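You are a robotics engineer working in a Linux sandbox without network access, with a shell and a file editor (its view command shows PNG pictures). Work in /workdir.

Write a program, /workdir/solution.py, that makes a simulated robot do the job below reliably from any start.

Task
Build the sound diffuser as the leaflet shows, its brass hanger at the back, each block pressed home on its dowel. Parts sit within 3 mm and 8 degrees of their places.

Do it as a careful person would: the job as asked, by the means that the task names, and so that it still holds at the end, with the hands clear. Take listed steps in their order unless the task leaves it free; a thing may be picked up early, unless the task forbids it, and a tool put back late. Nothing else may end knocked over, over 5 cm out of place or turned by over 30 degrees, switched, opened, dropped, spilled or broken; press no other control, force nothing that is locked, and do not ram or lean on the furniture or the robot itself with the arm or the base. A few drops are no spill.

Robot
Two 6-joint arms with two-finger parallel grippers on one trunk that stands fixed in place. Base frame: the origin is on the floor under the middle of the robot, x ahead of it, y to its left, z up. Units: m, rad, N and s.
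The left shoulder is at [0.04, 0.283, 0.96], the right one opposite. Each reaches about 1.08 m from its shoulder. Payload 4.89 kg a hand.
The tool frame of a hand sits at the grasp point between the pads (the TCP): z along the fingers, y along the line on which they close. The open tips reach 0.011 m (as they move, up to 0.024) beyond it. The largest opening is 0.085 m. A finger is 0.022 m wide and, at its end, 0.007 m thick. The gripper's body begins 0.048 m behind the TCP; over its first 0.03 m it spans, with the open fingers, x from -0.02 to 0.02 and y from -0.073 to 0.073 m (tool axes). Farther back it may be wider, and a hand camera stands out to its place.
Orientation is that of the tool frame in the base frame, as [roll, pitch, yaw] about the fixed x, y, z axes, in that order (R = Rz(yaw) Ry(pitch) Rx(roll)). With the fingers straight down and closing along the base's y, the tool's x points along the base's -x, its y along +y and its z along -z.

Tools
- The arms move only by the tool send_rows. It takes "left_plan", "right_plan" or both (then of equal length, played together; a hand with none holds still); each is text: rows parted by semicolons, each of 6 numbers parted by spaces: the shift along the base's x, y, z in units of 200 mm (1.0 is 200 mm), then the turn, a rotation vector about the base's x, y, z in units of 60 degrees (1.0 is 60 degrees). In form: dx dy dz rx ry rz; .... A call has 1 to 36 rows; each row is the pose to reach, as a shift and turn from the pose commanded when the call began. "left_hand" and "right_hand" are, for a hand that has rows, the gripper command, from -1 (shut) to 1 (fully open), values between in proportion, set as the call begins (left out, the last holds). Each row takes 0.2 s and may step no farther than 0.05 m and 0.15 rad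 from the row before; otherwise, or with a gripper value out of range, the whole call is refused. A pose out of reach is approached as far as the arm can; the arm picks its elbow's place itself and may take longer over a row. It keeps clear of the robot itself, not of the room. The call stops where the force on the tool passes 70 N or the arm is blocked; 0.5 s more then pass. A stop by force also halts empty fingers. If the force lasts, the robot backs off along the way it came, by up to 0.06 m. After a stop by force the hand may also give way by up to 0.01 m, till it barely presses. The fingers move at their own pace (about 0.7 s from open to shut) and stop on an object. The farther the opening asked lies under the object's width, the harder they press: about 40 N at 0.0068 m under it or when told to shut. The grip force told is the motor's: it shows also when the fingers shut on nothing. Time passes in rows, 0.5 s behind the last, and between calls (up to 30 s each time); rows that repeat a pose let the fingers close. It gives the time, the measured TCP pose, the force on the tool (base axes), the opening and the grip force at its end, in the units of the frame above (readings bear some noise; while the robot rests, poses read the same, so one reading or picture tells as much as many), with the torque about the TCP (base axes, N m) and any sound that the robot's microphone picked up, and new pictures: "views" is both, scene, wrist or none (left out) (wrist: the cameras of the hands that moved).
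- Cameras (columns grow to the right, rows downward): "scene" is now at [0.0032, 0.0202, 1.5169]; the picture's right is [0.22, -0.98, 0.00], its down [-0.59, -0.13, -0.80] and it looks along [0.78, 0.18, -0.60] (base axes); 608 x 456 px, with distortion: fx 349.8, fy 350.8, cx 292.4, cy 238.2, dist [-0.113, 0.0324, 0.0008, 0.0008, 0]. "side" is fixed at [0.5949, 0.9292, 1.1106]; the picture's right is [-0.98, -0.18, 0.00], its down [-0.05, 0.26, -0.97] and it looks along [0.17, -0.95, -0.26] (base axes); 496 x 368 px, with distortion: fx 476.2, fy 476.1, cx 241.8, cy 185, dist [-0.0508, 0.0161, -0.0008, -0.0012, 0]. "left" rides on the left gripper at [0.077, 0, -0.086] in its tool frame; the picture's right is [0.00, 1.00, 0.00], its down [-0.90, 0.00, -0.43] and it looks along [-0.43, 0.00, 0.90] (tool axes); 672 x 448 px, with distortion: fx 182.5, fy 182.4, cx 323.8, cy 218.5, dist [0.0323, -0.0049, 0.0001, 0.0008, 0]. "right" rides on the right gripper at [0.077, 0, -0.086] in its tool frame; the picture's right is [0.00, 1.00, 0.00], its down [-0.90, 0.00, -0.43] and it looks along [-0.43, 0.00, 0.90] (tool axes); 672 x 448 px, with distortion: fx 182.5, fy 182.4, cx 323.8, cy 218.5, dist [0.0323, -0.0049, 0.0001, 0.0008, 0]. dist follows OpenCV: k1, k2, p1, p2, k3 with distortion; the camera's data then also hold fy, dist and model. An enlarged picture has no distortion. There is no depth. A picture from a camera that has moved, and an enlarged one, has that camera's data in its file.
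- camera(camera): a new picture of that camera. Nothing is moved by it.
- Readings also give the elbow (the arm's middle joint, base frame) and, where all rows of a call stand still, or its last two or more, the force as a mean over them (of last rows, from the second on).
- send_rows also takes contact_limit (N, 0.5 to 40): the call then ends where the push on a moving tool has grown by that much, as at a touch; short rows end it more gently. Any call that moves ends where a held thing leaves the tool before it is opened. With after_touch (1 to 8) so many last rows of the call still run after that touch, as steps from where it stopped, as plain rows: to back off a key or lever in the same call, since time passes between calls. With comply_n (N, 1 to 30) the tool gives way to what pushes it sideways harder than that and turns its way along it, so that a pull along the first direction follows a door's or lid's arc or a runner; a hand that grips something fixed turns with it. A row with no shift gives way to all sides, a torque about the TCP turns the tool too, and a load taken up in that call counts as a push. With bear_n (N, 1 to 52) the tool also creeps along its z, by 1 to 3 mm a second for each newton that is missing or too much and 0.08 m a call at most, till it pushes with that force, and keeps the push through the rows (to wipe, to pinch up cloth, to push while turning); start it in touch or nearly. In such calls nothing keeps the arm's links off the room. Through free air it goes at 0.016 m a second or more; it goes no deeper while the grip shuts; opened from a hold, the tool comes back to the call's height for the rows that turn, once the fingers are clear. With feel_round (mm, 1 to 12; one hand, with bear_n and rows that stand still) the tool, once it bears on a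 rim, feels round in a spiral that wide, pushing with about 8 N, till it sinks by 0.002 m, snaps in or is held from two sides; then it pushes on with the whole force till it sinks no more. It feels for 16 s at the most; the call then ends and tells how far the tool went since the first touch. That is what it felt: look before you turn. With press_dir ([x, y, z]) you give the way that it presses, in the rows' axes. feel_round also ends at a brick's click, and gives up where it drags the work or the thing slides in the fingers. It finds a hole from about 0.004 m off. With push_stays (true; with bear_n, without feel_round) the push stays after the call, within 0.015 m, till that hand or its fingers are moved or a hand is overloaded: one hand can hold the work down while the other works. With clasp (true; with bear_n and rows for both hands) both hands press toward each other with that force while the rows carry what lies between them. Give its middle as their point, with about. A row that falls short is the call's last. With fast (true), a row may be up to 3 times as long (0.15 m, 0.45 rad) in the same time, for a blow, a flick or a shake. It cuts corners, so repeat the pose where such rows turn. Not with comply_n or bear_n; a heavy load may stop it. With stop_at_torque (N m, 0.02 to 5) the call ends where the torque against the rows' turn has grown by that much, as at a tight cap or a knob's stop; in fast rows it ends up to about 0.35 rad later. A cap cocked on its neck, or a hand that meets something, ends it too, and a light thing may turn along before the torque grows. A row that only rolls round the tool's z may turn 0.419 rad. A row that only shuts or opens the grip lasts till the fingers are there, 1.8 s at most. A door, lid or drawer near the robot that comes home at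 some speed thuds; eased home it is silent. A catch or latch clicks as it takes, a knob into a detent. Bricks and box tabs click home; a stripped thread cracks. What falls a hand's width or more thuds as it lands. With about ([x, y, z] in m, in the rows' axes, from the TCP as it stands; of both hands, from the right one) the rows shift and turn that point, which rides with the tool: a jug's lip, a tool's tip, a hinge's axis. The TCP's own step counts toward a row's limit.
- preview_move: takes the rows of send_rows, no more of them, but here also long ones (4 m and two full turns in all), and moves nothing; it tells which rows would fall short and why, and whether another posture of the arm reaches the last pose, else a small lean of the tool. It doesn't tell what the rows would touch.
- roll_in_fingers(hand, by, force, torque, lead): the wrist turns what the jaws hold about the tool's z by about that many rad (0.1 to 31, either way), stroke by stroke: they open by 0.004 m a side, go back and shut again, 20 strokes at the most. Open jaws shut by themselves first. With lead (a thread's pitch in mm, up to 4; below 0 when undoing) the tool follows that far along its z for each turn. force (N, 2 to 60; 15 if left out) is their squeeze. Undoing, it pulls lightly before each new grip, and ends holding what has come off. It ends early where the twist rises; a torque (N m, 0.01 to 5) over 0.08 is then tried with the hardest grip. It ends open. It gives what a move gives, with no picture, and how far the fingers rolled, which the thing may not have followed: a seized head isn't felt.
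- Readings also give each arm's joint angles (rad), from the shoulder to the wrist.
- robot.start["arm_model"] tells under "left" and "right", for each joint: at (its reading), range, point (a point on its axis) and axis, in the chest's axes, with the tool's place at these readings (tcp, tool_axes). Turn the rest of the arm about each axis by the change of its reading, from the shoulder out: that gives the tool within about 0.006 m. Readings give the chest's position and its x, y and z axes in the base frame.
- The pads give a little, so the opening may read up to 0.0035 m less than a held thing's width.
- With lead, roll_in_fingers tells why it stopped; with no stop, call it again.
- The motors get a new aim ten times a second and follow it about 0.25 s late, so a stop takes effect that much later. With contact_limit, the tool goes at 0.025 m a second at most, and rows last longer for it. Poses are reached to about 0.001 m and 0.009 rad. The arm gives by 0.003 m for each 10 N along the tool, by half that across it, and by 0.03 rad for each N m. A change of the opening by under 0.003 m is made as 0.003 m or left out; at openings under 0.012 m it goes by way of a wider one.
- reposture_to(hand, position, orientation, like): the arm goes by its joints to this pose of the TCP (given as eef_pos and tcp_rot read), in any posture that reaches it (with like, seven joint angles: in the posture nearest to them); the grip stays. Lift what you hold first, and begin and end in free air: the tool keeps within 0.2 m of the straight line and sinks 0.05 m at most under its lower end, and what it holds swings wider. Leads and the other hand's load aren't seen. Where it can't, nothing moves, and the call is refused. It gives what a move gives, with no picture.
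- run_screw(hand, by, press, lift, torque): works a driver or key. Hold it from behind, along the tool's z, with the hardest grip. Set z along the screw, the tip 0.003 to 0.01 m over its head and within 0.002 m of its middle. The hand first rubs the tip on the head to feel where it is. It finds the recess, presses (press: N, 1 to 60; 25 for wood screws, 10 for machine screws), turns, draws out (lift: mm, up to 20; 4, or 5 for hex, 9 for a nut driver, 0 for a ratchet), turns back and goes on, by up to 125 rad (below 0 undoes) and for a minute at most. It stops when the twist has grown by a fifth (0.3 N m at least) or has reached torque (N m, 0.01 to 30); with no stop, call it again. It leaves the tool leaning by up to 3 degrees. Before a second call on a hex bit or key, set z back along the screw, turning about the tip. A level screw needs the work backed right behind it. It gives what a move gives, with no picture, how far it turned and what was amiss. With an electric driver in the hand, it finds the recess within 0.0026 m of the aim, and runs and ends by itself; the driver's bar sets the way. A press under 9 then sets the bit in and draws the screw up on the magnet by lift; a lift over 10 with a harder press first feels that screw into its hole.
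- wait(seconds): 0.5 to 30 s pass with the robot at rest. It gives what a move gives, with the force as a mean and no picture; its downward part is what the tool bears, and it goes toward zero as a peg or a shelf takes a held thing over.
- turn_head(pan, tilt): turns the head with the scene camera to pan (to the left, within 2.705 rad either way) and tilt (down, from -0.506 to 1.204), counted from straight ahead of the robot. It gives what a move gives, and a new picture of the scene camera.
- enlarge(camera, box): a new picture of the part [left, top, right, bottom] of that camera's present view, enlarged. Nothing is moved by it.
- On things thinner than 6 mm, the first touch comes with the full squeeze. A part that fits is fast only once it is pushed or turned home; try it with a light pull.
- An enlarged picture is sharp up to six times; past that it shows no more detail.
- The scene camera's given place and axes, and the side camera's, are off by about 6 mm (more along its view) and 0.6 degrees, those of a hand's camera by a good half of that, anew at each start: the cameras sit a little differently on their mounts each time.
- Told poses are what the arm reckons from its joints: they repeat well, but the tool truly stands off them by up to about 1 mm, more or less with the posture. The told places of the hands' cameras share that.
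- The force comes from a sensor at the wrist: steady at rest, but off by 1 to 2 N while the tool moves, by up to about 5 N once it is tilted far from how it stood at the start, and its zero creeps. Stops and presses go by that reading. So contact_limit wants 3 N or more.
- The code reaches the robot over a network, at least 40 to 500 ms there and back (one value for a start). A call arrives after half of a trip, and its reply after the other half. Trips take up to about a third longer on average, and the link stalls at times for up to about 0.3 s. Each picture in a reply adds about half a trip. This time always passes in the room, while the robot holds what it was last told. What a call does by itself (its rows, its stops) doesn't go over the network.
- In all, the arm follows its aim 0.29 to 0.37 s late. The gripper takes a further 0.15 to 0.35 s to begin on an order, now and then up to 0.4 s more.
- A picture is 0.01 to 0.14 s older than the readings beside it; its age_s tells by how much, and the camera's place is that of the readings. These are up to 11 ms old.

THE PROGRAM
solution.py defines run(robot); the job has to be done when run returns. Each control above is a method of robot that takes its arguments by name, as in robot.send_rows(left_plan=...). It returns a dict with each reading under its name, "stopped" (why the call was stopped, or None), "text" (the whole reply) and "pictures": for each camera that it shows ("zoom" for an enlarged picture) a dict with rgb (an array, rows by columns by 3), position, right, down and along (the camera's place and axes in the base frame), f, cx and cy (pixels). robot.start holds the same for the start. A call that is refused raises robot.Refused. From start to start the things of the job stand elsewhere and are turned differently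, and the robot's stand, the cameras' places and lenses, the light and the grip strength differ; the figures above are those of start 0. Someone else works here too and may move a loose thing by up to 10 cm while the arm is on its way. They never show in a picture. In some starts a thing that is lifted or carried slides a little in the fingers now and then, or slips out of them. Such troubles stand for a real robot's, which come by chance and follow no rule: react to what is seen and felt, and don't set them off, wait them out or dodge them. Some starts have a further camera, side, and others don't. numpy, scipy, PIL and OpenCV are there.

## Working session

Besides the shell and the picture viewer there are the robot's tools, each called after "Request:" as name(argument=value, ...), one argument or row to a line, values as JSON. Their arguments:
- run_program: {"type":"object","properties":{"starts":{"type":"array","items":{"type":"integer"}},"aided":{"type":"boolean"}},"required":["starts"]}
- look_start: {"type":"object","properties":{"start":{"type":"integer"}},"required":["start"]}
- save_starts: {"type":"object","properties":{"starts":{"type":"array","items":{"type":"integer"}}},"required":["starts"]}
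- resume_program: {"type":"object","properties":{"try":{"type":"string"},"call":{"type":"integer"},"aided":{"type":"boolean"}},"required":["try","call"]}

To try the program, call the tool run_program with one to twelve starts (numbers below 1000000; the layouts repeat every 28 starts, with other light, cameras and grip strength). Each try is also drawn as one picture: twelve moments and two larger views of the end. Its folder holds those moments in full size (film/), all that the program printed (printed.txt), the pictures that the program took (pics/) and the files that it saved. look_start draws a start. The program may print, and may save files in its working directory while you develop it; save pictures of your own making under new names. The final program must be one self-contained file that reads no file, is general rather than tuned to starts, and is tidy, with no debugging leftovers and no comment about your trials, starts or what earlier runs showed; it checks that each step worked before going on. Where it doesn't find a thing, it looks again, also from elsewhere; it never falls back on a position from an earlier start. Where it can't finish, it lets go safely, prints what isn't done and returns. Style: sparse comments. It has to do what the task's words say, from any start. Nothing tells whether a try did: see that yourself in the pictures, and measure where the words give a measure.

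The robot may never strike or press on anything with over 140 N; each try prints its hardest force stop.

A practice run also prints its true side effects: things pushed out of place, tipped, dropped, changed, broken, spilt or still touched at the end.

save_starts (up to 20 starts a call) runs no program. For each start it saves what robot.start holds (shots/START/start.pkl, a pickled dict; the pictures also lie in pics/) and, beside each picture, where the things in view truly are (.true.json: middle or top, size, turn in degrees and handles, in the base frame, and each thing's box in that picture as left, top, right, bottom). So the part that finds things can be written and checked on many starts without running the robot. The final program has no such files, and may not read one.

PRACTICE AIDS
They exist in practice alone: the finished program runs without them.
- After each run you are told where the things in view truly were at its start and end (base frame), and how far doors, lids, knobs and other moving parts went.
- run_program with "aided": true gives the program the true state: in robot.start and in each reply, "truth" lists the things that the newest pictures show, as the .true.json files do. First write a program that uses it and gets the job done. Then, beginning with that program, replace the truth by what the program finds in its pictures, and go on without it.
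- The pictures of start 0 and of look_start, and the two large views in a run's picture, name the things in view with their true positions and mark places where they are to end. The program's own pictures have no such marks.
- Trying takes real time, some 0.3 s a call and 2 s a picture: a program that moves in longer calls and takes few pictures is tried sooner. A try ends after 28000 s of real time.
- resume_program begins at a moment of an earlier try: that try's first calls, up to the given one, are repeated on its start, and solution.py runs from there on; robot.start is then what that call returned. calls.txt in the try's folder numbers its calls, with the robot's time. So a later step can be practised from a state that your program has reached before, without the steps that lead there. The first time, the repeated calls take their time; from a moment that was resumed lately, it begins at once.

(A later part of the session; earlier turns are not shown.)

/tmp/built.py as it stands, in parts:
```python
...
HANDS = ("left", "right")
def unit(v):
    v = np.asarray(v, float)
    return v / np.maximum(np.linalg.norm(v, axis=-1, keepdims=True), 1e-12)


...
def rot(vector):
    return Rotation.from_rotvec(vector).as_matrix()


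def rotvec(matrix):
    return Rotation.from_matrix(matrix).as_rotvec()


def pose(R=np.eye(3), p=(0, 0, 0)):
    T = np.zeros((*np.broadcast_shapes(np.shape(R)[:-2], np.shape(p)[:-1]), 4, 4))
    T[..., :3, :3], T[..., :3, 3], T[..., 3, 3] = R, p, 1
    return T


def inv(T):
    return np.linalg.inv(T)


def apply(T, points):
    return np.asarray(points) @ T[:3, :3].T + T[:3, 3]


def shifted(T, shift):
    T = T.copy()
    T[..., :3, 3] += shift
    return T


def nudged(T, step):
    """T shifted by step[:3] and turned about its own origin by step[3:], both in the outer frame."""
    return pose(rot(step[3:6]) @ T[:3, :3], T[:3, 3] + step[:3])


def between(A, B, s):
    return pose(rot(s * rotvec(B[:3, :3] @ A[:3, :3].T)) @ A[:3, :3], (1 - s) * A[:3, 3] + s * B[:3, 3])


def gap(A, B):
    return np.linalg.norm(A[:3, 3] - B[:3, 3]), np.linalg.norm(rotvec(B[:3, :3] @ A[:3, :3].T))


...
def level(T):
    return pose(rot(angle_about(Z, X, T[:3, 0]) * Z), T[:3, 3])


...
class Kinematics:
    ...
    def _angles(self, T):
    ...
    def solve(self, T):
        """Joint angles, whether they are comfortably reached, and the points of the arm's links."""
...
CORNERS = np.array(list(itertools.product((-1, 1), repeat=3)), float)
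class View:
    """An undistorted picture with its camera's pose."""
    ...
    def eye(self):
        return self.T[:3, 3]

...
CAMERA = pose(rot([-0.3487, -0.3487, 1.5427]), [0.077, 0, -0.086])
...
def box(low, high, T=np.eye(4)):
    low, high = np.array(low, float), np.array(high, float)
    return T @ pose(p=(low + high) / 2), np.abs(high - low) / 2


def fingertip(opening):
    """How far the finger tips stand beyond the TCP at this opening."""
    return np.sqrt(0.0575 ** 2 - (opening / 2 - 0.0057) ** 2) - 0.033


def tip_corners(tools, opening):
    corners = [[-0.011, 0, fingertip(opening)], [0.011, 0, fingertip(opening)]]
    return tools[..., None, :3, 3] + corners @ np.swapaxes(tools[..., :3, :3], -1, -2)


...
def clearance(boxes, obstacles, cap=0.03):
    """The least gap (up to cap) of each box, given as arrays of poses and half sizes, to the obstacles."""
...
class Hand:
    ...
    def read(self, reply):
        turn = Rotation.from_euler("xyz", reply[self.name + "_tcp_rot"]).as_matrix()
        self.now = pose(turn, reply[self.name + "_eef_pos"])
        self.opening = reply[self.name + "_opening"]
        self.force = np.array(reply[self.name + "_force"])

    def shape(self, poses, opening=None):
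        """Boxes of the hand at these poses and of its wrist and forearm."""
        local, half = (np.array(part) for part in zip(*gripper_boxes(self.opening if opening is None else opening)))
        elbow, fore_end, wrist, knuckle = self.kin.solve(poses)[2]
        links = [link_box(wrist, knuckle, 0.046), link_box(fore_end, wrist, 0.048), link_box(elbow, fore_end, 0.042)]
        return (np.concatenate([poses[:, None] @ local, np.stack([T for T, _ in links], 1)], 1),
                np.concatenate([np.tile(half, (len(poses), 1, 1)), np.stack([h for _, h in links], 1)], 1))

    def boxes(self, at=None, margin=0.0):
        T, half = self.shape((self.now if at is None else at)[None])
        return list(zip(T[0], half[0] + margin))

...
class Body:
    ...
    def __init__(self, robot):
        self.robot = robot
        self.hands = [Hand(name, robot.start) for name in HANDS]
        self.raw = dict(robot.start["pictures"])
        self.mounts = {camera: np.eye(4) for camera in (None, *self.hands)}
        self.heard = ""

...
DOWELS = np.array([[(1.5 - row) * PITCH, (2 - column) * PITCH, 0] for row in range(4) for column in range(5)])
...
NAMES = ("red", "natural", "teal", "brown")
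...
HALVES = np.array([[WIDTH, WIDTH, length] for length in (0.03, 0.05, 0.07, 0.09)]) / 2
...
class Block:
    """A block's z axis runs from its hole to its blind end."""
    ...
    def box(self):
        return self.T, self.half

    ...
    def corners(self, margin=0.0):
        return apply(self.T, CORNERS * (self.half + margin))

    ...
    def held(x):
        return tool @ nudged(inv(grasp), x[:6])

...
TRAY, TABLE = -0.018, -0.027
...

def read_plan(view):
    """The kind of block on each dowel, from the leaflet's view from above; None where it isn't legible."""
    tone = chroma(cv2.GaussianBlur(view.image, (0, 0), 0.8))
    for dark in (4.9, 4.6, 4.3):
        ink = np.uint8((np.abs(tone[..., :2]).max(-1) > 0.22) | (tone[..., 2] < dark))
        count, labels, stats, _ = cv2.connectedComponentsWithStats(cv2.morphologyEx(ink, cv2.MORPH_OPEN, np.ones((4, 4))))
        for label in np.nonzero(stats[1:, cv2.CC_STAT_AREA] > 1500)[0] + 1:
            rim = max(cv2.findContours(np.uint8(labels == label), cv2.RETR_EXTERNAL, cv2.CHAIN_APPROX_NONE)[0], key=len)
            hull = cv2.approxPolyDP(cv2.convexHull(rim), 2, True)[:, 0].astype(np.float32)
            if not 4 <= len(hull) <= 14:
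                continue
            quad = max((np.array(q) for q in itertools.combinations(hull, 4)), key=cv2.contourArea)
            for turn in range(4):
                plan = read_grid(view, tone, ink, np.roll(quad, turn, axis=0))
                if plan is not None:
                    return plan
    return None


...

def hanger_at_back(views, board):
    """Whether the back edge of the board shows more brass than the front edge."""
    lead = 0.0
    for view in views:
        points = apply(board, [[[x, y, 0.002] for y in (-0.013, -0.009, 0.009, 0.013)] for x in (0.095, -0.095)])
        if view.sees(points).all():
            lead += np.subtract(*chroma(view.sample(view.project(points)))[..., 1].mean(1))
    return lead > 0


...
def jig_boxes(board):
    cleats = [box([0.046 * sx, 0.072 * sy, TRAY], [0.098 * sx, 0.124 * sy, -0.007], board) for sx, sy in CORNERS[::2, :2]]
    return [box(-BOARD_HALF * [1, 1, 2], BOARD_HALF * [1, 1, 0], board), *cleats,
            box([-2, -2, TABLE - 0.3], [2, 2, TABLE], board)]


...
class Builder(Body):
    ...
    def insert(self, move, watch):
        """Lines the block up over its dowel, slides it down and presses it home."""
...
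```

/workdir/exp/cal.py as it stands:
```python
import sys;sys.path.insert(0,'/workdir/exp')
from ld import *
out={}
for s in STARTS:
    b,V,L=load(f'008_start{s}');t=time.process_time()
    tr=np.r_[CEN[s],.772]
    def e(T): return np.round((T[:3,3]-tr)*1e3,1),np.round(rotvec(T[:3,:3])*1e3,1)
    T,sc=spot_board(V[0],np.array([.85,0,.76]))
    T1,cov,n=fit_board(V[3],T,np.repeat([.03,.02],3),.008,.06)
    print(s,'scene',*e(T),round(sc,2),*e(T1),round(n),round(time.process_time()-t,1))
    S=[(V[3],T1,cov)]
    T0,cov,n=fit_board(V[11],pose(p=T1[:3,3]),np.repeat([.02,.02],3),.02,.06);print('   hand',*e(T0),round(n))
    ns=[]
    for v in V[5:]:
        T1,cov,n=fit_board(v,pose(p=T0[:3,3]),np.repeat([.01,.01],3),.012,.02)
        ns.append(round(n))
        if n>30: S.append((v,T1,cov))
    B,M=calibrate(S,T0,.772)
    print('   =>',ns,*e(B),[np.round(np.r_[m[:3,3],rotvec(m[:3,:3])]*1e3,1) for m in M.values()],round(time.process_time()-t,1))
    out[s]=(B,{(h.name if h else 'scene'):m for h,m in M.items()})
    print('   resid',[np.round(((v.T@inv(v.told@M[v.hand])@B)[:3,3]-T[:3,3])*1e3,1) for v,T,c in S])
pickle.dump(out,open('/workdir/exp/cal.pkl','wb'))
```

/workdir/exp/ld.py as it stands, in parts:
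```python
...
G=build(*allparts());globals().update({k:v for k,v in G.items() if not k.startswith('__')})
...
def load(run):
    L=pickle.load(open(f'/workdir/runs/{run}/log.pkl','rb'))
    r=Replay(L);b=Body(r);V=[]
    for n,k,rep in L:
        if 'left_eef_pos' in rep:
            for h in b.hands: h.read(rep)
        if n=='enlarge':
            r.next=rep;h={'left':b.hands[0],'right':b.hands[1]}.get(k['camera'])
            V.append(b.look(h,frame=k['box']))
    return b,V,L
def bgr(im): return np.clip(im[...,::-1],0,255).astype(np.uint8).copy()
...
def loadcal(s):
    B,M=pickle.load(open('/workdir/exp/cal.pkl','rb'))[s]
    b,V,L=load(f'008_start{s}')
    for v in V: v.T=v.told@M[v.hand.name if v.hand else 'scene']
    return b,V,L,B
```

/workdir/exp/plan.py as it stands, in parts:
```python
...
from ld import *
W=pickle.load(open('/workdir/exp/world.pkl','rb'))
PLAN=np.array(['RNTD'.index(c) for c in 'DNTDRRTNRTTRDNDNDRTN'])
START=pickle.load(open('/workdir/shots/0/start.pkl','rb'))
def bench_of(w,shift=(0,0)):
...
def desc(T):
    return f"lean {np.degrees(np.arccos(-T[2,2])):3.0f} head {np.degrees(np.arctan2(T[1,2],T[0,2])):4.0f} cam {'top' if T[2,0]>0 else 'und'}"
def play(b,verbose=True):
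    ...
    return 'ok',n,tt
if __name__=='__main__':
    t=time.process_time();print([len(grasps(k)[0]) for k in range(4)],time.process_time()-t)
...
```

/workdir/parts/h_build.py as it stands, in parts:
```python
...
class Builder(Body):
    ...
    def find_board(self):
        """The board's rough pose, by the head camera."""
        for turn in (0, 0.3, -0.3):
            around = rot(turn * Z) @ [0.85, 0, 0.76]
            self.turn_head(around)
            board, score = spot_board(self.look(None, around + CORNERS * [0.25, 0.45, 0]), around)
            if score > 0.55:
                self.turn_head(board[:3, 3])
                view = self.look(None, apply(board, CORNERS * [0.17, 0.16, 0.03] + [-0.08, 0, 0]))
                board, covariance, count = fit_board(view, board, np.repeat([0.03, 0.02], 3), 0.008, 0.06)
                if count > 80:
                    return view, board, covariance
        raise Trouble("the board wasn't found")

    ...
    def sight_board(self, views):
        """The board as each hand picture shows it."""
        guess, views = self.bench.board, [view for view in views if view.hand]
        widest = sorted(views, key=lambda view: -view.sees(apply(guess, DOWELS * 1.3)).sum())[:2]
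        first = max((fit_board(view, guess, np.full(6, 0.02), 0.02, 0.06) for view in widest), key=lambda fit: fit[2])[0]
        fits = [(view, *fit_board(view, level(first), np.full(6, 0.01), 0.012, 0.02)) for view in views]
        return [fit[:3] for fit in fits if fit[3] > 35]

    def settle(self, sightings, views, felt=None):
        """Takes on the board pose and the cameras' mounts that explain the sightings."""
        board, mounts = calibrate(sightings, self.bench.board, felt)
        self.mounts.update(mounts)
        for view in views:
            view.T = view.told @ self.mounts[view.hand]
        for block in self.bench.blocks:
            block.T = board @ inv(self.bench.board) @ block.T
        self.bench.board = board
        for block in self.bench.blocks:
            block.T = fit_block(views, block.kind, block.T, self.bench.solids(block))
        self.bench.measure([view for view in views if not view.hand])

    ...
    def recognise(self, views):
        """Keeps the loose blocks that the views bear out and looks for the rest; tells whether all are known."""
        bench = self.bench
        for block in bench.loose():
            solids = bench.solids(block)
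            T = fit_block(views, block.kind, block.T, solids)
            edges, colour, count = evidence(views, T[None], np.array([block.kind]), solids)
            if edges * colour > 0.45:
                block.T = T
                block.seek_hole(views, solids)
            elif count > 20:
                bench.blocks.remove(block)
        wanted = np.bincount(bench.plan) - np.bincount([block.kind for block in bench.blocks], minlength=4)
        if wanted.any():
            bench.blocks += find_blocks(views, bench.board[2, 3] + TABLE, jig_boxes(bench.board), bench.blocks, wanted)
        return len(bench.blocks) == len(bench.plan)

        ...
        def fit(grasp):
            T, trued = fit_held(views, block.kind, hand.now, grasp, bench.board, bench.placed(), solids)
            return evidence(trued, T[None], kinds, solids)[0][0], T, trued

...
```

```bash
cd /workdir; cat > exp/mock.py <<'EOF'
import sys;sys.path.insert(0,'/workdir/exp')
from ld import *
import ld,traceback
W=pickle.load(open('/workdir/exp/world.pkl','rb'))
PLAN=np.array(['RNTD'.index(c) for c in 'DNTDRRTNRTTRDNDNDRTN'])
COL=np.array([(170,45,40),(228,195,140),(25,125,125),(75,44,34)],float)
LIGHT=unit([-.35,.25,.9])
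class Refused(Exception): pass
def random_world(seed):
    rng=np.random.default_rng(seed)
    w=dict(W[0]);B=pose(p=[rng.choice([.89,.94]),rng.choice([-.05,0,.05,.1,.15]),.772]);S=B@inv(w['B'])
    w['B']=B;w['wall']=(S@w['wall'][0],w['wall'][1]);w['clutter']=[(S@T,h) for T,h in w['clutter']]
    spots=[(3,-.018,y) for y in (.175,.245,.315,-.175,-.245,-.315)]+[(2,-.088,y) for y in (.245,.315,-.175,-.245,-.315)]+[(1,-.088,.175)]+[(1,-.157,y) for y in (-.28,-.21,-.14,-.07)]+[(0,-.157,y) for y in (0,.07,.14,.21,.28)]
    spots.pop(rng.choice([2,5]))
    tray=box([*w['low'],TABLE],[*w['high'],TRAY],B)
    bl=[(k,B@pose(rot(rng.normal()*.03*Z),[x,y,TRAY+HALVES[k][2]]),3) for k,x,y in spots]
    for i in rng.permutation(20)[:rng.integers(9,17)]:
        k,T,_=bl[i]
        for _ in range(200):
            R=rot(rng.uniform(0,6.3)*Z)@(rot(np.pi/2*Y) if k else np.eye(3))
            p=apply(inv(B),T[:3,3])+rng.uniform(-.08,.08,3);e=np.abs(R)@HALVES[k]
            on=np.all(p[:2]>w['low']+.004)&np.all(p[:2]<w['high']-.004)
            p[2]=(TRAY if on else TABLE)+e[2];N=B@pose(R,p)
            if clearance((N[None],HALVES[k]),jig_boxes(B)[:5]+[(b[1],HALVES[b[0]]) for j,b in enumerate(bl) if j!=i]+([] if on else [tray])+w['clutter']+[w['wall']])[0]>.001 and p[0]>-.25:
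                bl[i]=(k,N,3);break
    w['blocks']=bl
    return w
class Mock:
    Refused=Refused
    def __init__(s,w,seed=0,trouble=0.0,snap=22):
        s.rng=np.random.default_rng(seed);s.w=w;s.B=w['B'];s.trouble=trouble;s.snap=snap
        s.start=pickle.load(open('/workdir/shots/0/start.pkl','rb'))
        s.h={n:Hand(n,s.start) for n in HANDS}
        for h in s.h.values(): h.cmd=h.now;h.held=None
        s.blocks=[Block(k,T.copy()) for k,T,c in w['blocks']]
        s.mount={n:nudged(np.eye(4),s.rng.normal(size=6)*[.0015,.0015,.003,.004,.004,.004]*(2 if n=='scene' else 1)) for n in ('scene',*HANDS)}
        s.head=View(s.start['pictures']['scene']).T
        s.clock=0;s.cpu=time.process_time();s.own=0;s.pics=0;s.calls=0;s.events=[];s.save=None;s.usedcpu=0
        s.tray=box([*w['low'],TABLE],[*w['high'],TRAY],s.B)
        s.fixed=jig_boxes(s.B)+[s.tray,w['wall'],*w['clutter'],box([-.62,-1,-1],[-.45,-.51,.243],s.B)]
    def enter(s): d=time.process_time()-s.cpu;s.clock+=d+.3;s.usedcpu+=d;s.calls+=1
    def ev(s,*a): s.events.append(a[0]);print(f'   [mock {s.clock:.0f}]',*a)
    def reply(s,**k):
        r=dict(stopped=None,clock=s.clock,pictures={});r.update(k)
        for n,h in s.h.items():
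            r[n+'_eef_pos']=list(h.now[:3,3]);r[n+'_tcp_rot']=list(Rotation.from_matrix(h.now[:3,:3]).as_euler('xyz'));r[n+'_opening']=h.opening;r[n+'_force']=[0,0,0]
        s.cpu=time.process_time();return r
    def turn_head(s,pan,tilt):
        s.enter();s.clock+=1.5
        a=rot(pan*Z)@rot(tilt*Y)@X;r=unit(np.cross(a,Z));s.head=pose(np.array([r,np.cross(a,r),a]).T,s.head[:3,3])
        p=dict(s.start['pictures']['scene']);p.update(right=r,down=np.cross(a,r),along=a)
        return s.reply(pictures={'scene':p})
    def enlarge(s,camera,box):
        s.enter();s.pics+=1;s.clock+=.15
        raw=s.start['pictures'][camera];H,Wd=raw['rgb'].shape[:2]
        assert 0<=box[0]<box[2]<=Wd and 0<=box[1]<box[3]<=H,box
        k=Wd/(box[2]-box[0]);f=raw['f']*k;c=(np.array([raw['cx'],raw['cy']])-box[:2])*k
        told=s.head if camera=='scene' else s.h[camera].now@CAMERA
        im=s.render(told@s.mount[camera],f,c,H,Wd,camera)
        if s.save: cv2.imwrite(f'{s.save}/{s.pics:03d}_{camera}.png',bgr(im))
        return s.reply(pictures={'zoom':dict(rgb=im,position=told[:3,3],right=told[:3,0],down=told[:3,1],along=told[:3,2],f=f,cx=c[0],cy=c[1])})
    def render(s,C,f,c,H,Wd,camera):
        v,u=np.mgrid[:H,:Wd].astype(np.float32);rays=(np.stack([(u-c[0])/f,(v-c[1])/f,u*0+1],-1)@C[:3,:3].T).astype(np.float32)
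        im=np.zeros((H,Wd,3),np.float32)+(120,30,40);depth=np.full((H,Wd),9.,np.float32)
        J=jig_boxes(s.B)
        objs=[(*box([-.29,-.52,TABLE-.03],[.4,.6,TABLE],s.B),(205,160,100),''),(*s.tray,(115,110,115),''),(*J[0],(230,165,90),'')]+[(*j,(190,135,75),'') for j in J[1:5]]
        objs+=[(*box([.16,-.18,TABLE],[.17,.18,.2],s.B),(230,230,225),'')]
        objs+=[(*box(d-[.004,.004,0],d+[.004,.004,.014],s.B),(190,135,70),'cyl') for d in DOWELS]
        objs+=[(b.T,b.half,COL[b.kind],'hole') for b in s.blocks]
        for n,h in s.h.items(): objs+=[(T,hf,(45,45,50),'') for T,hf in h.boxes()[:8 if n==camera else 15]]
        for T,hf,col,kind in objs:
            q=apply(inv(C)@T,CORNERS*hf)
            if q[:,2].max()<.005: continue
            if q[:,2].min()>.005:
                uv=q[:,:2]/q[:,2:]*f+c;lo=np.clip(np.floor(uv.min(0)),0,[Wd,H]).astype(int);hi=np.clip(np.ceil(uv.max(0))+1,0,[Wd,H]).astype(int)
            else: lo,hi=(0,0),(Wd,H)
            sl=np.s_[lo[1]:hi[1],lo[0]:hi[0]]
            if depth[sl].size==0: continue
            o=apply(inv(T),C[:3,3]).astype(np.float32);d=rays[sl]@T[:3,:3].astype(np.float32)+np.float32(1e-9);hf=np.float32(hf)
            a,b=(-hf-o)/d,(hf-o)/d;mn=np.minimum(a,b);mx=np.maximum(a,b)
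            near=np.maximum(np.maximum(mn[...,0],mn[...,1]),mn[...,2]);far=np.minimum(np.minimum(mx[...,0],mx[...,1]),mx[...,2])
            if kind=='cyl':
                A=d[...,0]**2+d[...,1]**2;Bq=d[...,:2]@o[:2];D=Bq**2-A*(o[:2]@o[:2]-.004**2);r=np.sqrt(np.maximum(D,0))
                near=np.maximum((-Bq-r)/A,mn[...,2]);far=np.where(D>0,np.minimum((-Bq+r)/A,mx[...,2]),-1)
            hit=(near<far)&(near>0)&(near<depth[sl])
            p=o+near[hit][:,None]*d[hit];ax=np.abs(p/hf).argmax(1);n=np.eye(3)[ax]*np.sign(p)
            if kind=='cyl': n=np.where(p[:,2:]>hf[2]-1e-5,Z,unit(p*[1,1,0]))
            sh=.62+.38*(n@T[:3,:3].T)@LIGHT
            if kind=='hole': sh=sh*np.where((n[:,2]<0)&(np.hypot(p[:,0],p[:,1])<.0045),.45,1)
            im[sl][hit]=sh[:,None]*col;depth[sl][hit]=near[hit]
        im=cv2.GaussianBlur(im,(0,0),.9)+s.rng.standard_normal(im.shape,np.float32)*1.5
        return np.clip(im,0,255).astype(np.uint8)
    def dowel_of(s,T,half):
        foot=apply(inv(s.B),apply(T,-half[2]*Z));d=np.linalg.norm(DOWELS[:,:2]-foot[:2],axis=1)
        return d.argmin() if d.min()<.0023 and T[2,2]>.99 else None
    def gaps(s,h,poses):
        free=[box(d-[.0035,.0035,0],d+[.0035,.0035,.014],s.B) for d in DOWELS]
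        obs=s.fixed+[b.box for b in s.blocks if b is not h.held]
        g=clearance(h.shape(poses),obs+free,.003).min(1)
        if h.held:
            P=poses@inv(h.grasp);k=s.dowel_of(P[-1],h.held.half)
            g=np.minimum(g,clearance((P,h.held.half),obs+[d for i,d in enumerate(free) if i!=k],.003))
        return g
    def drop(s,b,spread=.06):
        for _ in range(500):
            R=rot(s.rng.uniform(0,6.3)*Z)@rot(s.rng.choice([0,1,1,1,2])*np.pi/2*Y);e=np.abs(R)@b.half
            p=apply(inv(s.B),b.place)+s.rng.uniform(-1,1,3)*spread;spread+=.001
            for z in (TABLE,TRAY,.014):
                p[2]=z+e[2];N=s.B@pose(R,p)
                under=z==TABLE or (z==TRAY and np.all(p[:2]>s.w['low'])&np.all(p[:2]<s.w['high'])) or (z>0 and np.all(abs(p[:2])<[.06,.08]))
                if under and p[0]>-.26 and clearance((N[None],b.half),s.fixed+[o.box for o in s.blocks if o is not b]+[box([-.065,-.085,0],[.065,.085,.014],s.B)])[0]>-1e-4:
                    b.T=N;return
        raise RuntimeError
    def set_grip(s,h,w):
        if h.held:
            if w>.04:
                b=h.held;h.held=None;h.opening=w
                if b.slot is None:
                    low=apply(inv(s.B),b.corners())[:,2].min();k=np.abs(b.T[2,:3]).argmax()
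                    if s.dowel_of(b.T,b.half) is not None and low<.012: b.T=shifted(b.T,(.001-low)*Z)
                    elif low<TRAY+.004 and abs(b.T[2,k])>.95:
                        a=b.T[:3,k]*np.sign(b.T[2,k]);b.T=nudged(b.T,np.r_[0,0,0,np.cross(a,Z)]);b.T=shifted(b.T,((TRAY if low>TRAY-.005 else TABLE)-apply(inv(s.B),b.corners())[:,2].min())*Z)
                    else: s.ev('DROPPED',low);s.drop(b)
            return
        if w<h.opening-.002:
            for b in s.blocks:
                L=inv(h.now)@b.T;k=np.abs(L[1,:3]).argmax()
                pad=np.array([[x,L[1,3],fingertip(.038)-z] for x in np.arange(-.01,.011,.002) for z in np.arange(.001,.038,.002)])
                if abs(L[1,3])<.012 and np.all(abs(apply(inv(L),pad))<b.half,axis=1).sum()>12 and w<2*b.half[k]:
                    if b.slot is not None: s.ev('GRIPPED PLACED')
                    L=nudged(L,np.r_[0,-L[1,3],0,np.cross(L[:3,k]*np.sign(L[1,k]),Y)])
                    h.held=b;h.grasp=inv(L);h.opening=2*b.half[k];b.T=h.now@L;return
        h.opening=w
    def send_rows(s,contact_limit=None,bear_n=None,press_dir=None,**k):
        s.enter();plans={};out={}
        for n,h in s.h.items():
            if n+'_plan' in k:
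                rows=np.array([[float(v) for v in r.split()] for r in k[n+'_plan'].split(';')])
                if len(rows)>36: raise Refused('rows')
                P=[h.cmd]+[nudged(h.cmd,r*np.repeat([.2,np.pi/3],3)) for r in rows]
                for a,b in zip(P,P[1:]):
                    d,an=gap(a,b)
                    if d>.05 or an>.15: raise Refused(f'step {d} {an}')
                q,ok,_=h.kin.solve(np.array(P));sp=h.kin._angles(np.array(P))[1]
                if sp.min()<.002 or np.any((q<h.kin.range[:,0])|(q>h.kin.range[:,1])) or np.abs(np.diff(q,axis=0)).max()>.6: s.ev('REACH',n,sp.min(),np.abs(np.diff(q,axis=0)).max())
                m=int(max(gap(a,b)[0] for a,b in zip(P,P[1:]))/.0007)+1 if contact_limit else 4
                plans[h]=np.array([between(a,b,(i+1)/m) for a,b in zip(P,P[1:]) for i in range(m)]);nrows=len(rows)
                if n+'_hand' in k: s.set_grip(h,(k[n+'_hand']+1)*.0425);s.clock+=.5
            else: assert n+'_hand' not in k
        end=len(next(iter(plans.values())));stopped=None;full=end
        for h,P in plans.items():
            far=gap(h.cmd,P[-1])[0]>.08
            if far and s.trouble and not contact_limit:
                if h.held and s.rng.random()<s.trouble:
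                    if s.rng.random()<.3:
                        end=min(end,len(P)//2);b=h.held;b.T=P[end]@inv(h.grasp);h.held=None;h.opening=0;s.drop(b);stopped='left the tool';s.ev('slip out')
                    else:
                        d=np.r_[s.rng.normal()*.002,0,s.rng.uniform(0,.007),0,s.rng.normal()*.12,0];L=inv(h.grasp)
                        h.grasp=inv(pose(rot(d[3:]),d[:3])@L);s.ev('slide',d.round(3))
                elif not h.held and P[-1][2,3]<.9 and s.rng.random()<s.trouble/2:
                    c=[b for b in s.blocks if b.slot is None and np.linalg.norm(b.place-P[-1][:3,3])<.08]
                    if c: s.drop(c[0],.07);s.ev('moved')
            g=s.gaps(h,P)
            bad=np.nonzero(g<min(g[0]-.0002,-.0007 if contact_limit else -.004))[0]
            if len(bad) and bad[0]<end:
                end=max(bad[0],1);stopped='contact' if contact_limit else 'force'
                if not contact_limit: s.ev('COLLISION',h.name,end/len(P),P[end][:3,3])
            elif g[:end].min()<min(g[0]-.0005,-.001): s.ev('graze',h.name,g.min().round(4))
        if len(plans)==2 or True:
            a,b=s.h.values();PA=plans.get(a,np.tile(a.now,(full,1,1)))[:end:3];PB=plans.get(b,np.tile(b.now,(full,1,1)))[:end:3]
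            if not contact_limit:
                SA,SB=a.shape(PA),b.shape(PB);m=min(clearance((SA[0][i],SA[1][i]),list(zip(SB[0][i],SB[1][i]))).min() for i in range(len(PA)))
                if m<.005: s.ev('ARMS',m)
        for h,P in plans.items():
            d=gap(h.cmd,P[end-1]);h.cmd=P[end-1]
            if d[0]>1e-4 or d[1]>1e-3: h.now=nudged(h.cmd,s.rng.uniform(-1,1,6)*np.repeat([.0004,.004],3)*(0 if stopped else 1))
            if h.held and h.held.slot is None: h.held.T=h.now@inv(h.grasp)
            if bear_n:
                b=h.held or min(s.blocks,key=lambda b:np.linalg.norm(b.place+b.half[2]*Z-tip_corners(h.now,0).mean(0)))
                kk=s.dowel_of(b.T,b.half)
                if kk is not None and b.slot is None and min(bear_n,33 if h.held else 99)>=s.snap and apply(inv(s.B),b.corners())[:,2].min()<.012:
                    b.slot=kk;b.err=(b.place-apply(s.B,DOWELS[kk]))[:2];b.T=pose(level(b.T)[:3,:3],apply(s.B,DOWELS[kk]+b.half[2]*Z));out['heard']='snap'
        s.clock+=.5+(max(nrows*.2,d[0]/.025) if contact_limit else nrows*.2*end/full)
        return s.reply(stopped=stopped,**out)
def desc(T):
    return f"lean {np.degrees(np.arccos(-T[2,2])):3.0f} head {np.degrees(np.arctan2(T[1,2],T[0,2])):4.0f} cam {'top' if T[2,0]>0 else 'und'}"
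def play(w,seed,verbose=0,save=None,**k):
    m=Mock(w,seed,**k);m.save=save
    G['read_plan']=lambda v:PLAN;G['hanger_at_back']=lambda *a:True
    def note(self,what,*a):
        if not verbose: return
        if what=='move':
            mv=a[0];print(f"{m.clock:4.0f} {NAMES[mv.block.kind]:8}{mv.hand.name:5} slot {mv.slot} cost {mv.cost:5.1f} | {desc(mv.block.T@mv.grasp)} -> {desc(mv.target@mv.grasp)}")
        elif verbose>1: print('      ',what,*[np.round(x,4) for x in a])
    G['Builder'].note=note
    try: G['run'](m)
    except Exception: traceback.print_exc()
    ok=[b for b in m.blocks if b.slot is not None and PLAN[b.slot]==b.kind]
    print('RESULT',seed,'placed',len(ok),'clock',round(m.clock),'cpu',round(m.usedcpu),'pics',m.pics,'calls',m.calls,'maxerr',np.round(max([np.abs(b.err).max() for b in ok]+[0]),4),dict(collections.Counter(m.events)),flush=True)
if __name__=='__main__':
    import argparse;p=argparse.ArgumentParser();p.add_argument('w',type=int,nargs='+');p.add_argument('-v',type=int,default=0);p.add_argument('-t',type=float,default=0);p.add_argument('-s',type=float,default=22);p.add_argument('--save')
    a=p.parse_args()
    for s in a.w: play(W[s] if s in W else random_world(s),s,a.v,a.save,trouble=a.t,snap=a.s)
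EOF
mkdir -p /tmp/mp; time OMP_NUM_THREADS=1 python3 exp/mock.py 0 -v 2 --save /tmp/mp 2>&1 | cut -c1-200 | head -120
```

```text
/tmp/built.py:1108: RuntimeWarning: invalid value encountered in arccos
  strain = np.maximum(0, [1.5 - spare / 0.003, 5 * (np.arccos(-tools[:, 2, 2]) - 0.9), 20 * (across - 0.05)])
  87 red     left  slot 4 cost   5.3 | lean  30 head   57 cam und -> lean  30 head   -0 cam und
       pick [0.8112] [0.8889] [21.] [-0.0009  0.0035  0.001 ] [-0.0032 -0.0041  0.0002]
       held 0.3219 [-0.0008 -0.001   0.0028] [ 0.0014 -0.0174  0.0009] [-0.0028 -0.0023  0.0004] [-0.0002 -0.0001  0.0014]
       slid 0.8518 [ 0.0027  0.0002 -0.0017] [-0.002  -0.0002 -0.0017]
 108 red     left  slot 5 cost   3.3 | lean   8 head    6 cam und -> lean   7 head   -0 cam und
       pick [0.8037] [0.8889] [21.] [0.0013 0.0018 0.    ] [-0.0047 -0.0012 -0.0008]
       held 0.8478 [ 0.0023 -0.0001 -0.001 ] [ 0.0037 -0.0044  0.0076] [-0.0024 -0.0023  0.0011] [ 0.0038 -0.0006  0.0014]
 127 red     left  slot 8 cost   5.4 | lean  15 head   35 cam und -> lean  15 head   -0 cam und
       pick [0.7907] [0.8889] [18.] [ 0.0018  0.0033 -0.0014] [-0.001  -0.0074 -0.0016]
       held 0.7584 [ 0.0024  0.0001 -0.0013] [ 0.0046  0.0046 -0.    ] [-0.0025 -0.0025  0.0012] [ 0.0042 -0.0005  0.0003]
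 147 red     left  slot 11 cost   3.9 | lean   8 head   -4 cam und -> lean   7 head   -0 cam und
       pick [0.8103] [0.8889] [21.] [ 0.0021  0.0011 -0.0005] [-0.0058 -0.0053  0.0013]
       held 0.8094 [ 0.0026 -0.0001 -0.0017] [-0.001   0.0048  0.0021] [-0.0024 -0.0025  0.0013] [0.0039 0.0002 0.0013]
 167 red     left  slot 17 cost   2.1 | lean   8 head  165 cam top -> lean   7 head  180 cam top
       pick [0.8099] [0.8889] [21.] [ 0.0022  0.0012 -0.0014] [-0.0098 -0.0004 -0.0045]
       held 0.8428 [ 0.0023  0.0007 -0.0013] [-0.0018 -0.0005  0.0039] [-0.0019 -0.0024  0.0021] [ 0.0038 -0.0004  0.0002]
 184 natural left  slot 1 cost   7.6 | lean  45 head  -48 cam und -> lean  45 head   -0 cam top
       pick [0.7043] [0.8889] [21.] [ 0.0035 -0.0017  0.0008] [-0.005   0.0002 -0.0059]
       held 0.7036 [ 0.0028  0.     -0.002 ] [ 0.0023  0.0048 -0.0051] [0.0002 0.0023 0.0031] [ 0.0036 -0.0003  0.0003]
 207 natural right slot 7 cost   9.9 | lean  37 head  -51 cam und -> lean  52 head   90 cam top
       pick [0.7016] [0.8889] [21.] [-0.0021 -0.0031 -0.001 ] [0.0039 0.0014 0.0037]
       held 0.6694 [-0.0003 -0.0002 -0.0007] [ 0.0031 -0.0024 -0.0012] [ 0.0041 -0.0007  0.0002] [-0.0007  0.0029  0.0027]
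 233 natural right slot 13 cost   4.2 | lean   7 head  -86 cam und -> lean   7 head   -0 cam und
       pick [0.792] [0.8889] [21.] [-0.0038 -0.0004 -0.0007] [-0.0028  0.0051  0.0044]
       held 0.3772 [-0.0002  0.0041 -0.0006] [ 0.0049  0.0015 -0.003 ] [0.0002 0.004  0.0005] [-0.0022  0.0035 -0.0011]
       slid 0.3772 [-0.0002  0.0041 -0.0006] [ 0.0049  0.0015 -0.003 ]
       held 0.477 [ 0.0001 -0.0001 -0.0002] [0.0007 0.0009 0.0013] [0.0004 0.004  0.0005] [-0.0024  0.0035 -0.0011]
       slid 0.477 [ 0.0001 -0.0001 -0.0002] [0.0007 0.0009 0.0013]
       held 0.4701 [0.     0.     0.0001] [-0.0002 -0.     -0.0003] [0.0003 0.004  0.0005] [-0.0024  0.0035 -0.0011]
       slid 0.4701 [0.     0.     0.0001] [-0.0001 -0.0001 -0.0004]
       held 0.5267 [-0.0001 -0.0024 -0.0001] [ 0.0006 -0.0008  0.0015] [0.0002 0.004  0.0005] [-0.0023  0.0031 -0.0007]
       slid 0.5267 [-0.0001 -0.0024 -0.0001] [ 0.0006 -0.0008  0.0015]
 274 natural left  slot 15 cost   3.7 | lean   8 head   -3 cam und -> lean   7 head   -0 cam und
       pick [0.7988] [0.8889] [21.] [ 0.0024  0.0016 -0.001 ] [-0.0053 -0.0025  0.    ]
       held 0.7984 [ 0.0025  0.0004 -0.0013] [0.0005 0.0014 0.0014] [-0.0021 -0.0021  0.0012] [0.0005 0.0029 0.0023]
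 292 natural left  slot 19 cost   5.5 | lean  45 head  -60 cam und -> lean  45 head   -0 cam top
       pick [0.7821] [0.8889] [21.] [ 0.0045 -0.0024 -0.0007] [-0.0083  0.0122 -0.0037]
       held 0.7274 [ 0.0028 -0.0001 -0.0014] [-0.0033  0.0024  0.0007] [0.0007 0.0024 0.0029] [0.0005 0.0027 0.0023]
 316 teal    left  slot 2 cost   5.6 | lean  45 head   -0 cam top -> lean  45 head   -0 cam top
       pick [0.7408] [0.8] [12.] [-0.0013 -0.0019 -0.0019] [-0.0031  0.0044  0.0066]
       held 0.5107 [ 0.0015  0.0008 -0.004 ] [-0.0026 -0.0811 -0.0005] [0.0008 0.0022 0.0029] [-0.0029  0.0023  0.0001]
       slid 0.8059 [ 0.0024  0.0003 -0.0008] [-0.0013  0.0035  0.0025]
 336 teal    right slot 6 cost   8.2 | lean  23 head  142 cam top -> lean  67 head   -0 cam und
       pick [0.7443] [0.8] [12.] [-0.0002 -0.0037 -0.0026] [0.001  0.0011 0.0047]
       held 0.8233 [ 0.0001  0.0001 -0.0003] [-0.0021 -0.0038 -0.0006] [-0.0005  0.004  -0.0001] [-0.0023  0.0031 -0.0007]
 360 teal    right slot 9 cost   2.8 | lean  22 head   -1 cam und -> lean  22 head   -0 cam und
       pick [0.8055] [0.8889] [21.] [ 0.0001 -0.0038 -0.0004] [-0.0005  0.0004  0.0003]
       held 0.7695 [-0.0002  0.0004 -0.0002] [ 0.      0.001  -0.0029] [-0.0001  0.004   0.0003] [-0.0021  0.0029 -0.0016]
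 381 teal    left  slot 10 cost   4.0 | lean  31 head   -0 cam und -> lean  30 head   -0 cam und
       pick [0.7751] [0.8889] [21.] [ 0.0029  0.0013 -0.    ] [-0.0098  0.0055 -0.0037]
       held 0.6345 [ 0.0029  0.0003 -0.0017] [0.0015 0.0043 0.0009] [-0.0027 -0.0026  0.0002] [ 0.0037 -0.0005  0.0005]
 404 teal    left  slot 18 cost   8.6 | lean  23 head  -36 cam und -> lean  67 head   -0 cam top
       pick [0.8059] [0.8889] [21.] [ 0.0036 -0.0006 -0.0009] [-0.0069  0.0064 -0.0017]
       held 0.7295 [ 0.0026 -0.     -0.0017] [ 0.0003  0.0015 -0.0032] [-0.0008  0.0026  0.0026] [ 0.0042 -0.0007  0.    ]
 431 brown   left  slot 0 cost   5.1 | lean  30 head   -1 cam und -> lean  30 head   -0 cam und
       pick [0.8026] [0.8889] [21.] [ 0.0041  0.0015 -0.001 ] [-0.0107 -0.0017 -0.0026]
       held 0.8353 [ 0.003  -0.0002 -0.0015] [ 0.0033  0.0084 -0.001 ] [-0.0028 -0.0026  0.0002] [ 0.0037 -0.001  -0.    ]
 454 brown   left  slot 3 cost   5.7 | lean  30 head   -2 cam und -> lean  30 head   -0 cam und
       pick [0.8062] [0.8889] [21.] [0.0024 0.0015 0.0006] [-0.0082 -0.0015 -0.0029]
       held 0.8181 [ 0.0026  0.     -0.0016] [ 0.0048  0.0001 -0.0001] [-0.0031 -0.0026  0.0002] [ 0.0014 -0.0008  0.0006]
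 475 brown   right slot 12 cost   3.4 | lean  24 head   -1 cam und -> lean  22 head   -0 cam und
       pick [0.7978] [0.8889] [21.] [ 0.0011 -0.0037 -0.0003] [ 0.0024  0.0219 -0.0026]
       held 0.7862 [ 0.     -0.0003 -0.0004] [-0.0024  0.0018  0.0002] [0.     0.0039 0.0004] [0.003  0.0003 0.0029]
 497 brown   left  slot 14 cost   5.5 | lean  29 head -109 cam top -> lean  60 head   -0 cam und
       pick [0.7361] [0.8] [12.] [-0.0025  0.0016 -0.0018] [ 0.0056 -0.0028  0.0016]
       held 0.7588 [ 0.0031 -0.0001 -0.0016] [-0.0024  0.0072  0.0031] [-0.0029 -0.0026 -0.0015] [ 0.0037 -0.0005  0.0001]
 521 brown   left  slot 16 cost   2.1 | lean  38 head    1 cam und -> lean  37 head   -0 cam und
       pick [0.8063] [0.8889] [21.] [ 0.0037  0.0017 -0.    ] [-0.0052 -0.0017 -0.0047]
       held 0.64 [ 0.0029  0.0004 -0.0016] [ 0.0017  0.0007 -0.0024] [-0.0029 -0.0024 -0.0002] [ 0.0039 -0.0005  0.0002]
Done: all blocks are pressed home.
RESULT 0 placed 20 clock 545 cpu 36 pics 96 calls 263 maxerr 0.0018 {}
real	1m2.527s
user	0m57.313s
sys	0m1.913s
```

```bash
cd /workdir; python3 - <<'EOF'
p='/workdir/parts/h_build.py';s=open(p).read()
s=s.replace('''        return [fit[:3] for fit in fits if fit[3] > 35]''','''        self.note("board", [fit[3] for fit in fits])
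        return [(copy.copy(view), T, covariance) for view, T, covariance, count in fits if count > 35]''')
s=s.replace('''                    return view, board, covariance''','''                    return copy.copy(view), board, covariance''')
s=s.replace('''        return len(bench.blocks) == len(bench.plan)''','''        self.note("known", wanted, np.bincount([block.kind for block in bench.blocks], minlength=4))
        return len(bench.blocks) == len(bench.plan)''')
s=s.replace('''        self.bench.board = board
''','''        self.bench.board = board
        self.note("settled", board[:3, 3], felt or 0, *(np.r_[T[:3, 3], rotvec(T[:3, :3])] for T in mounts.values()))
''')
open(p,'w').write(s)
p='/workdir/parts/g_plan.py';s=open(p).read()
s=s.replace("5 * (np.arccos(-tools[:, 2, 2]) - 0.9)","5.5 * (tools[:, 2, 2] + 0.62)")
open(p,'w').write(s)
p='/workdir/exp/mock.py';s=open(p).read()
s=s.replace("print('      ',what,","print(f'   {m.clock:4.0f}',what,")
s=s.replace("    G['Builder'].note=note\n","    G['Builder'].note=note\n    if verbose>1: print(w['B'][:3,3],*(np.r_[T[:3, 3], rotvec(T[:3, :3])] for T in m.mount.values()))\n")
open(p,'w').write(s)
EOF
rm /tmp/mp/*; time OMP_NUM_THREADS=1 python3 exp/mock.py 0 -v 2 --save /tmp/mp 2>&1 | cut -c1-220 | grep -v pick | head -40; ls /tmp/mp | head -50 | tr '\n' ' '
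```

```text
[0.8892 0.0501 0.7723] [ 0.0004 -0.0004  0.0038  0.0008 -0.0043  0.0029] [ 0.002   0.0014 -0.0021 -0.0051 -0.0025  0.0002] [-0.0035 -0.0003 -0.0037 -0.0029 -0.0022 -0.0013]
     33 board [111.8966 109.982    0.       0.      29.      27.       0.       0.       0.       0.    ]
     65 board [ 36.      33.       0.       0.       0.       0.       0.       0.     100.6816 106.7499]
     65 settled [0.8902 0.0503 0.7702] 0 [ 0.0003  0.0004  0.0057  0.0007 -0.0043  0.0029] [ 0.0025  0.0012  0.0014 -0.0032 -0.0049 -0.0019] [-0.0037 -0.0005 -0.0006 -0.0015 -0.0001 -0.0006]
     65 known [5 5 5 5] [5 5 5 5]
     86 settled [0.8895 0.0503 0.7719] 0.772 [ 0.0002 -0.0003  0.0043  0.0008 -0.0043  0.0029] [ 0.0026  0.0015 -0.0003 -0.0033 -0.0048 -0.0016] [-0.0038 -0.0003 -0.0023 -0.0015 -0.0003 -0.0009]
  86 red     left  slot 4 cost   5.3 | lean  30 head   57 cam und -> lean  30 head    0 cam und
    101 held 0.8443 [ 0.0005  0.0002 -0.0014] [-0.0029 -0.0004 -0.0013] [-0.001  -0.0005  0.0007] [ 0.0007 -0.0008  0.0006]
 107 red     left  slot 5 cost   2.8 | lean   1 head   93 cam top -> lean   0 head    0 cam und
    119 held 0.8526 [ 0.0004  0.0004 -0.0005] [0.0017 0.0019 0.0008] [-0.0005 -0.0002  0.0002] [ 0.0005 -0.0008  0.0016]
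 125 red     left  slot 8 cost   5.8 | lean  15 head   37 cam und -> lean  15 head    0 cam und
    138 held 0.752 [ 0.0003  0.0002 -0.001 ] [ 0.0006  0.0112 -0.002 ] [-0.0007 -0.0004  0.001 ] [ 0.0009 -0.0003  0.0009]
 145 red     left  slot 11 cost   2.6 | lean   1 head    8 cam und -> lean   0 head    0 cam und
    156 held 0.8152 [-0.     -0.0001 -0.0009] [-0.0009  0.0026  0.0011] [-0.0004 -0.0005  0.0012] [ 0.0006 -0.      0.0015]
 162 red     left  slot 17 cost   3.2 | lean   1 head    5 cam und -> lean   0 head    0 cam und
    175 held 0.8217 [ 0.0001  0.0007 -0.0011] [-0.0053 -0.0035  0.0058] [-0.0004 -0.0004  0.0012] [ 0.0005 -0.0003  0.0009]
 182 natural left  slot 1 cost   6.1 | lean  37 head  -61 cam und -> lean  52 head    0 cam top
    202 held 0.7363 [ 0.0006 -0.0001 -0.0013] [ 0.0019  0.0014 -0.0043] [-0.0007  0.0005  0.0011] [ 0.0005 -0.0007  0.0006]
 208 natural right slot 7 cost  10.1 | lean  37 head  -51 cam und -> lean  52 head   90 cam top
    227 held 0.647 [ 0.0003  0.0007 -0.001 ] [-0.0048  0.0032 -0.0033] [ 0.0007 -0.0005  0.0009] [-0.001   0.0008  0.0008]
 234 natural left  slot 13 cost   8.5 | lean  45 head  -48 cam und -> lean  45 head    0 cam top
    251 held 0.7694 [ 0.0002  0.0003 -0.0007] [-0.0182  0.0015 -0.0162] [-0.0005  0.0007  0.0012] [ 0.0006 -0.0004  0.0009]
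 258 natural left  slot 15 cost   5.0 | lean   1 head  -42 cam und -> lean   0 head    0 cam und
    274 held 0.7747 [ 0.0003  0.0006 -0.0011] [ 0.001  -0.0014 -0.0006] [-0.0006 -0.0003  0.001 ] [ 0.0004 -0.0008  0.0005]
 281 natural right slot 19 cost   3.4 | lean   0 head  100 cam top -> lean   0 head    0 cam und
    294 held 0.7814 [ 0.0001  0.0004 -0.0007] [ 0.001   0.0043 -0.0022] [-0.0004  0.0006  0.0009] [-0.0003  0.0005  0.0011]
 301 teal    right slot 2 cost   6.2 | lean  37 head   -2 cam und -> lean  38 head    0 cam und
    314 held 0.7735 [ 0.0005  0.0003 -0.0008] [-0.002  -0.0025  0.0026] [-0.001   0.0004  0.0001] [-0.0012  0.0009 -0.0001]
 322 teal    right slot 6 cost   8.7 | lean  23 head  143 cam top -> lean  68 head    0 cam und
    337 held 0.7426 [ 0.0006  0.     -0.0004] [-0.001   0.0006  0.0009] [-0.0011  0.0004 -0.0005] [-0.0014  0.0009 -0.0001]
 345 teal    right slot 9 cost   2.6 | lean  23 head   -0 cam und -> lean  23 head    0 cam und
    357 held 0.7425 [ 0.0003  0.0006 -0.0007] [-0.002   0.0018  0.0046] [-0.0009  0.0005  0.0004] [-0.0001  0.0017  0.    ]
 364 teal    left  slot 10 cost   3.6 | lean   0 head  -54 cam und -> lean   0 head    0 cam und
    379 held 0.7517 [ 0.0001  0.0005 -0.0012] [-0.001   0.0008  0.0005] [-0.0004 -0.0005  0.0011] [ 0.0006 -0.0007  0.0007]
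 387 teal    left  slot 18 cost   8.9 | lean  23 head  -37 cam und -> lean  68 head    0 cam top
    403 held 0.672 [ 0.0003 -0.0001 -0.0012] [ 0.0021 -0.0021  0.0009] [-0.0009  0.0007  0.0009] [ 0.0006 -0.0006  0.0007]
 414 brown   left  slot 0 cost   5.1 | lean  30 head   -2 cam und -> lean  30 head    0 cam und
    428 held 0.8441 [ 0.0007  0.0008 -0.001 ] [-0.0043  0.0042  0.0025] [-0.0011 -0.0005  0.0005] [ 0.0007 -0.0005  0.0007]
 437 brown   left  slot 3 cost   5.7 | lean  30 head   -2 cam und -> lean  30 head    0 cam und
    450 held 0.835 [ 0.0004  0.0003 -0.0011] [ 0.0005 -0.0035  0.001 ] [-0.0012 -0.0005  0.0006] [ 0.0005 -0.0004  0.001 ]
001_scene.png 002_scene.png 003_scene.png 004_scene.png 005_scene.png 006_scene.png 007_left.png 008_right.png 009_left.png 010_right.png 011_left.png 012_right.png 013_left.png 014_right.png 015_left.png 016_right.png 017_scene.png 018_scene.png 019_scene.png 020_left.png 021_right.png 022_left.png 023_right.png 024_left.png 025_right.png 026_left.png 027_right.png 028_left.png 029_right.png 030_left.png 031_left.png 032_right.png 033_left.png 034_left.png 035_right.png 036_left.png 037_left.png 038_right.png 039_left.png 040_left.png 041_right.png 042_left.png 043_left.png 044_right.png 045_left.png 046_left.png 047_right.png 048_right.png 049_right.png 050_left.png 
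real	0m50.646s
user	0m47.964s
sys	0m1.711s
```

```bash
cd /workdir; sed -i "s/h={'left':b.hands\[0\],'right':b.hands\[1\]}.get(k\['camera'\])/h={'left':b.hands[0],'right':b.hands[1]}.get(k['camera'])/" exp/ld.py; cp exp/cal.pkl /tmp/cal.pkl; python3 exp/cal.py | grep '=>' | cut -c1-100; python3 mont.py pics/m.png 4 /tmp/mp/00[7-9]* /tmp/mp/01[0-6]* /tmp/mp/03[0-5]*; cat mont.py
```

```text
   => [101, 110, 0, 0, 0, 18, 145, 143, 0, 0] [-0.8  0.1  0.3] [0.  0.  0.3] [array([-0.3, -1.9, -4.
   => [109, 110, 0, 0, 0, 26, 137, 145, 0, 0] [-0.3 -0.3  0. ] [0.  0.  1.8] [array([  6.8,   1. ,  
   => [101, 108, 0, 0, 27, 0, 153, 153, 0, 0] [ 0.   0.4 -0.2] [0.  0.  2.6] [array([ 6.7,  3.9, -1.
   => [110, 78, 31, 0, 63, 0, 174, 119, 31, 0] [-0.6 -1.  -0. ] [ 0.   0.  -2.5] [array([ 1.1, -4.6,
   => [109, 68, 30, 0, 58, 0, 163, 91, 31, 0] [-0.7  0.2 -0.1] [0.  0.  6.4] [array([  1.7,   8.9, -
   => [99, 116, 0, 0, 0, 26, 145, 154, 0, 0] [-1.5  0.7 -0.1] [0.  0.  3.2] [array([ -5.2,  -2.4,  -
   => [102, 103, 0, 0, 0, 20, 151, 143, 0, 0] [-0.7  0.2 -0. ] [ 0.   0.  -0.3] [array([ -2.4,  -1.1
   => [110, 85, 27, 0, 56, 0, 163, 124, 31, 0] [ 0.  -0.3 -0.2] [ 0.   0.  -0.5] [array([-0.4,  3.1,
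import cv2,sys,numpy as np
out,cols=sys.argv[1],int(sys.argv[2]);ims=[cv2.imread(f) for f in sys.argv[3:]]
H=max(i.shape[0] for i in ims);W=max(i.shape[1] for i in ims)
rows=-(-len(ims)//cols);M=np.zeros((rows*H,cols*W,3),np.uint8)
for k,(i,f) in enumerate(zip(ims,sys.argv[3:])):
    cv2.putText(i,f.split('/')[-1][:-4],(5,18),0,.6,(0,255,0),2)
    M[k//cols*H:k//cols*H+i.shape[0],k%cols*W:k%cols*W+i.shape[1]]=i
cv2.imwrite(out,M)
```

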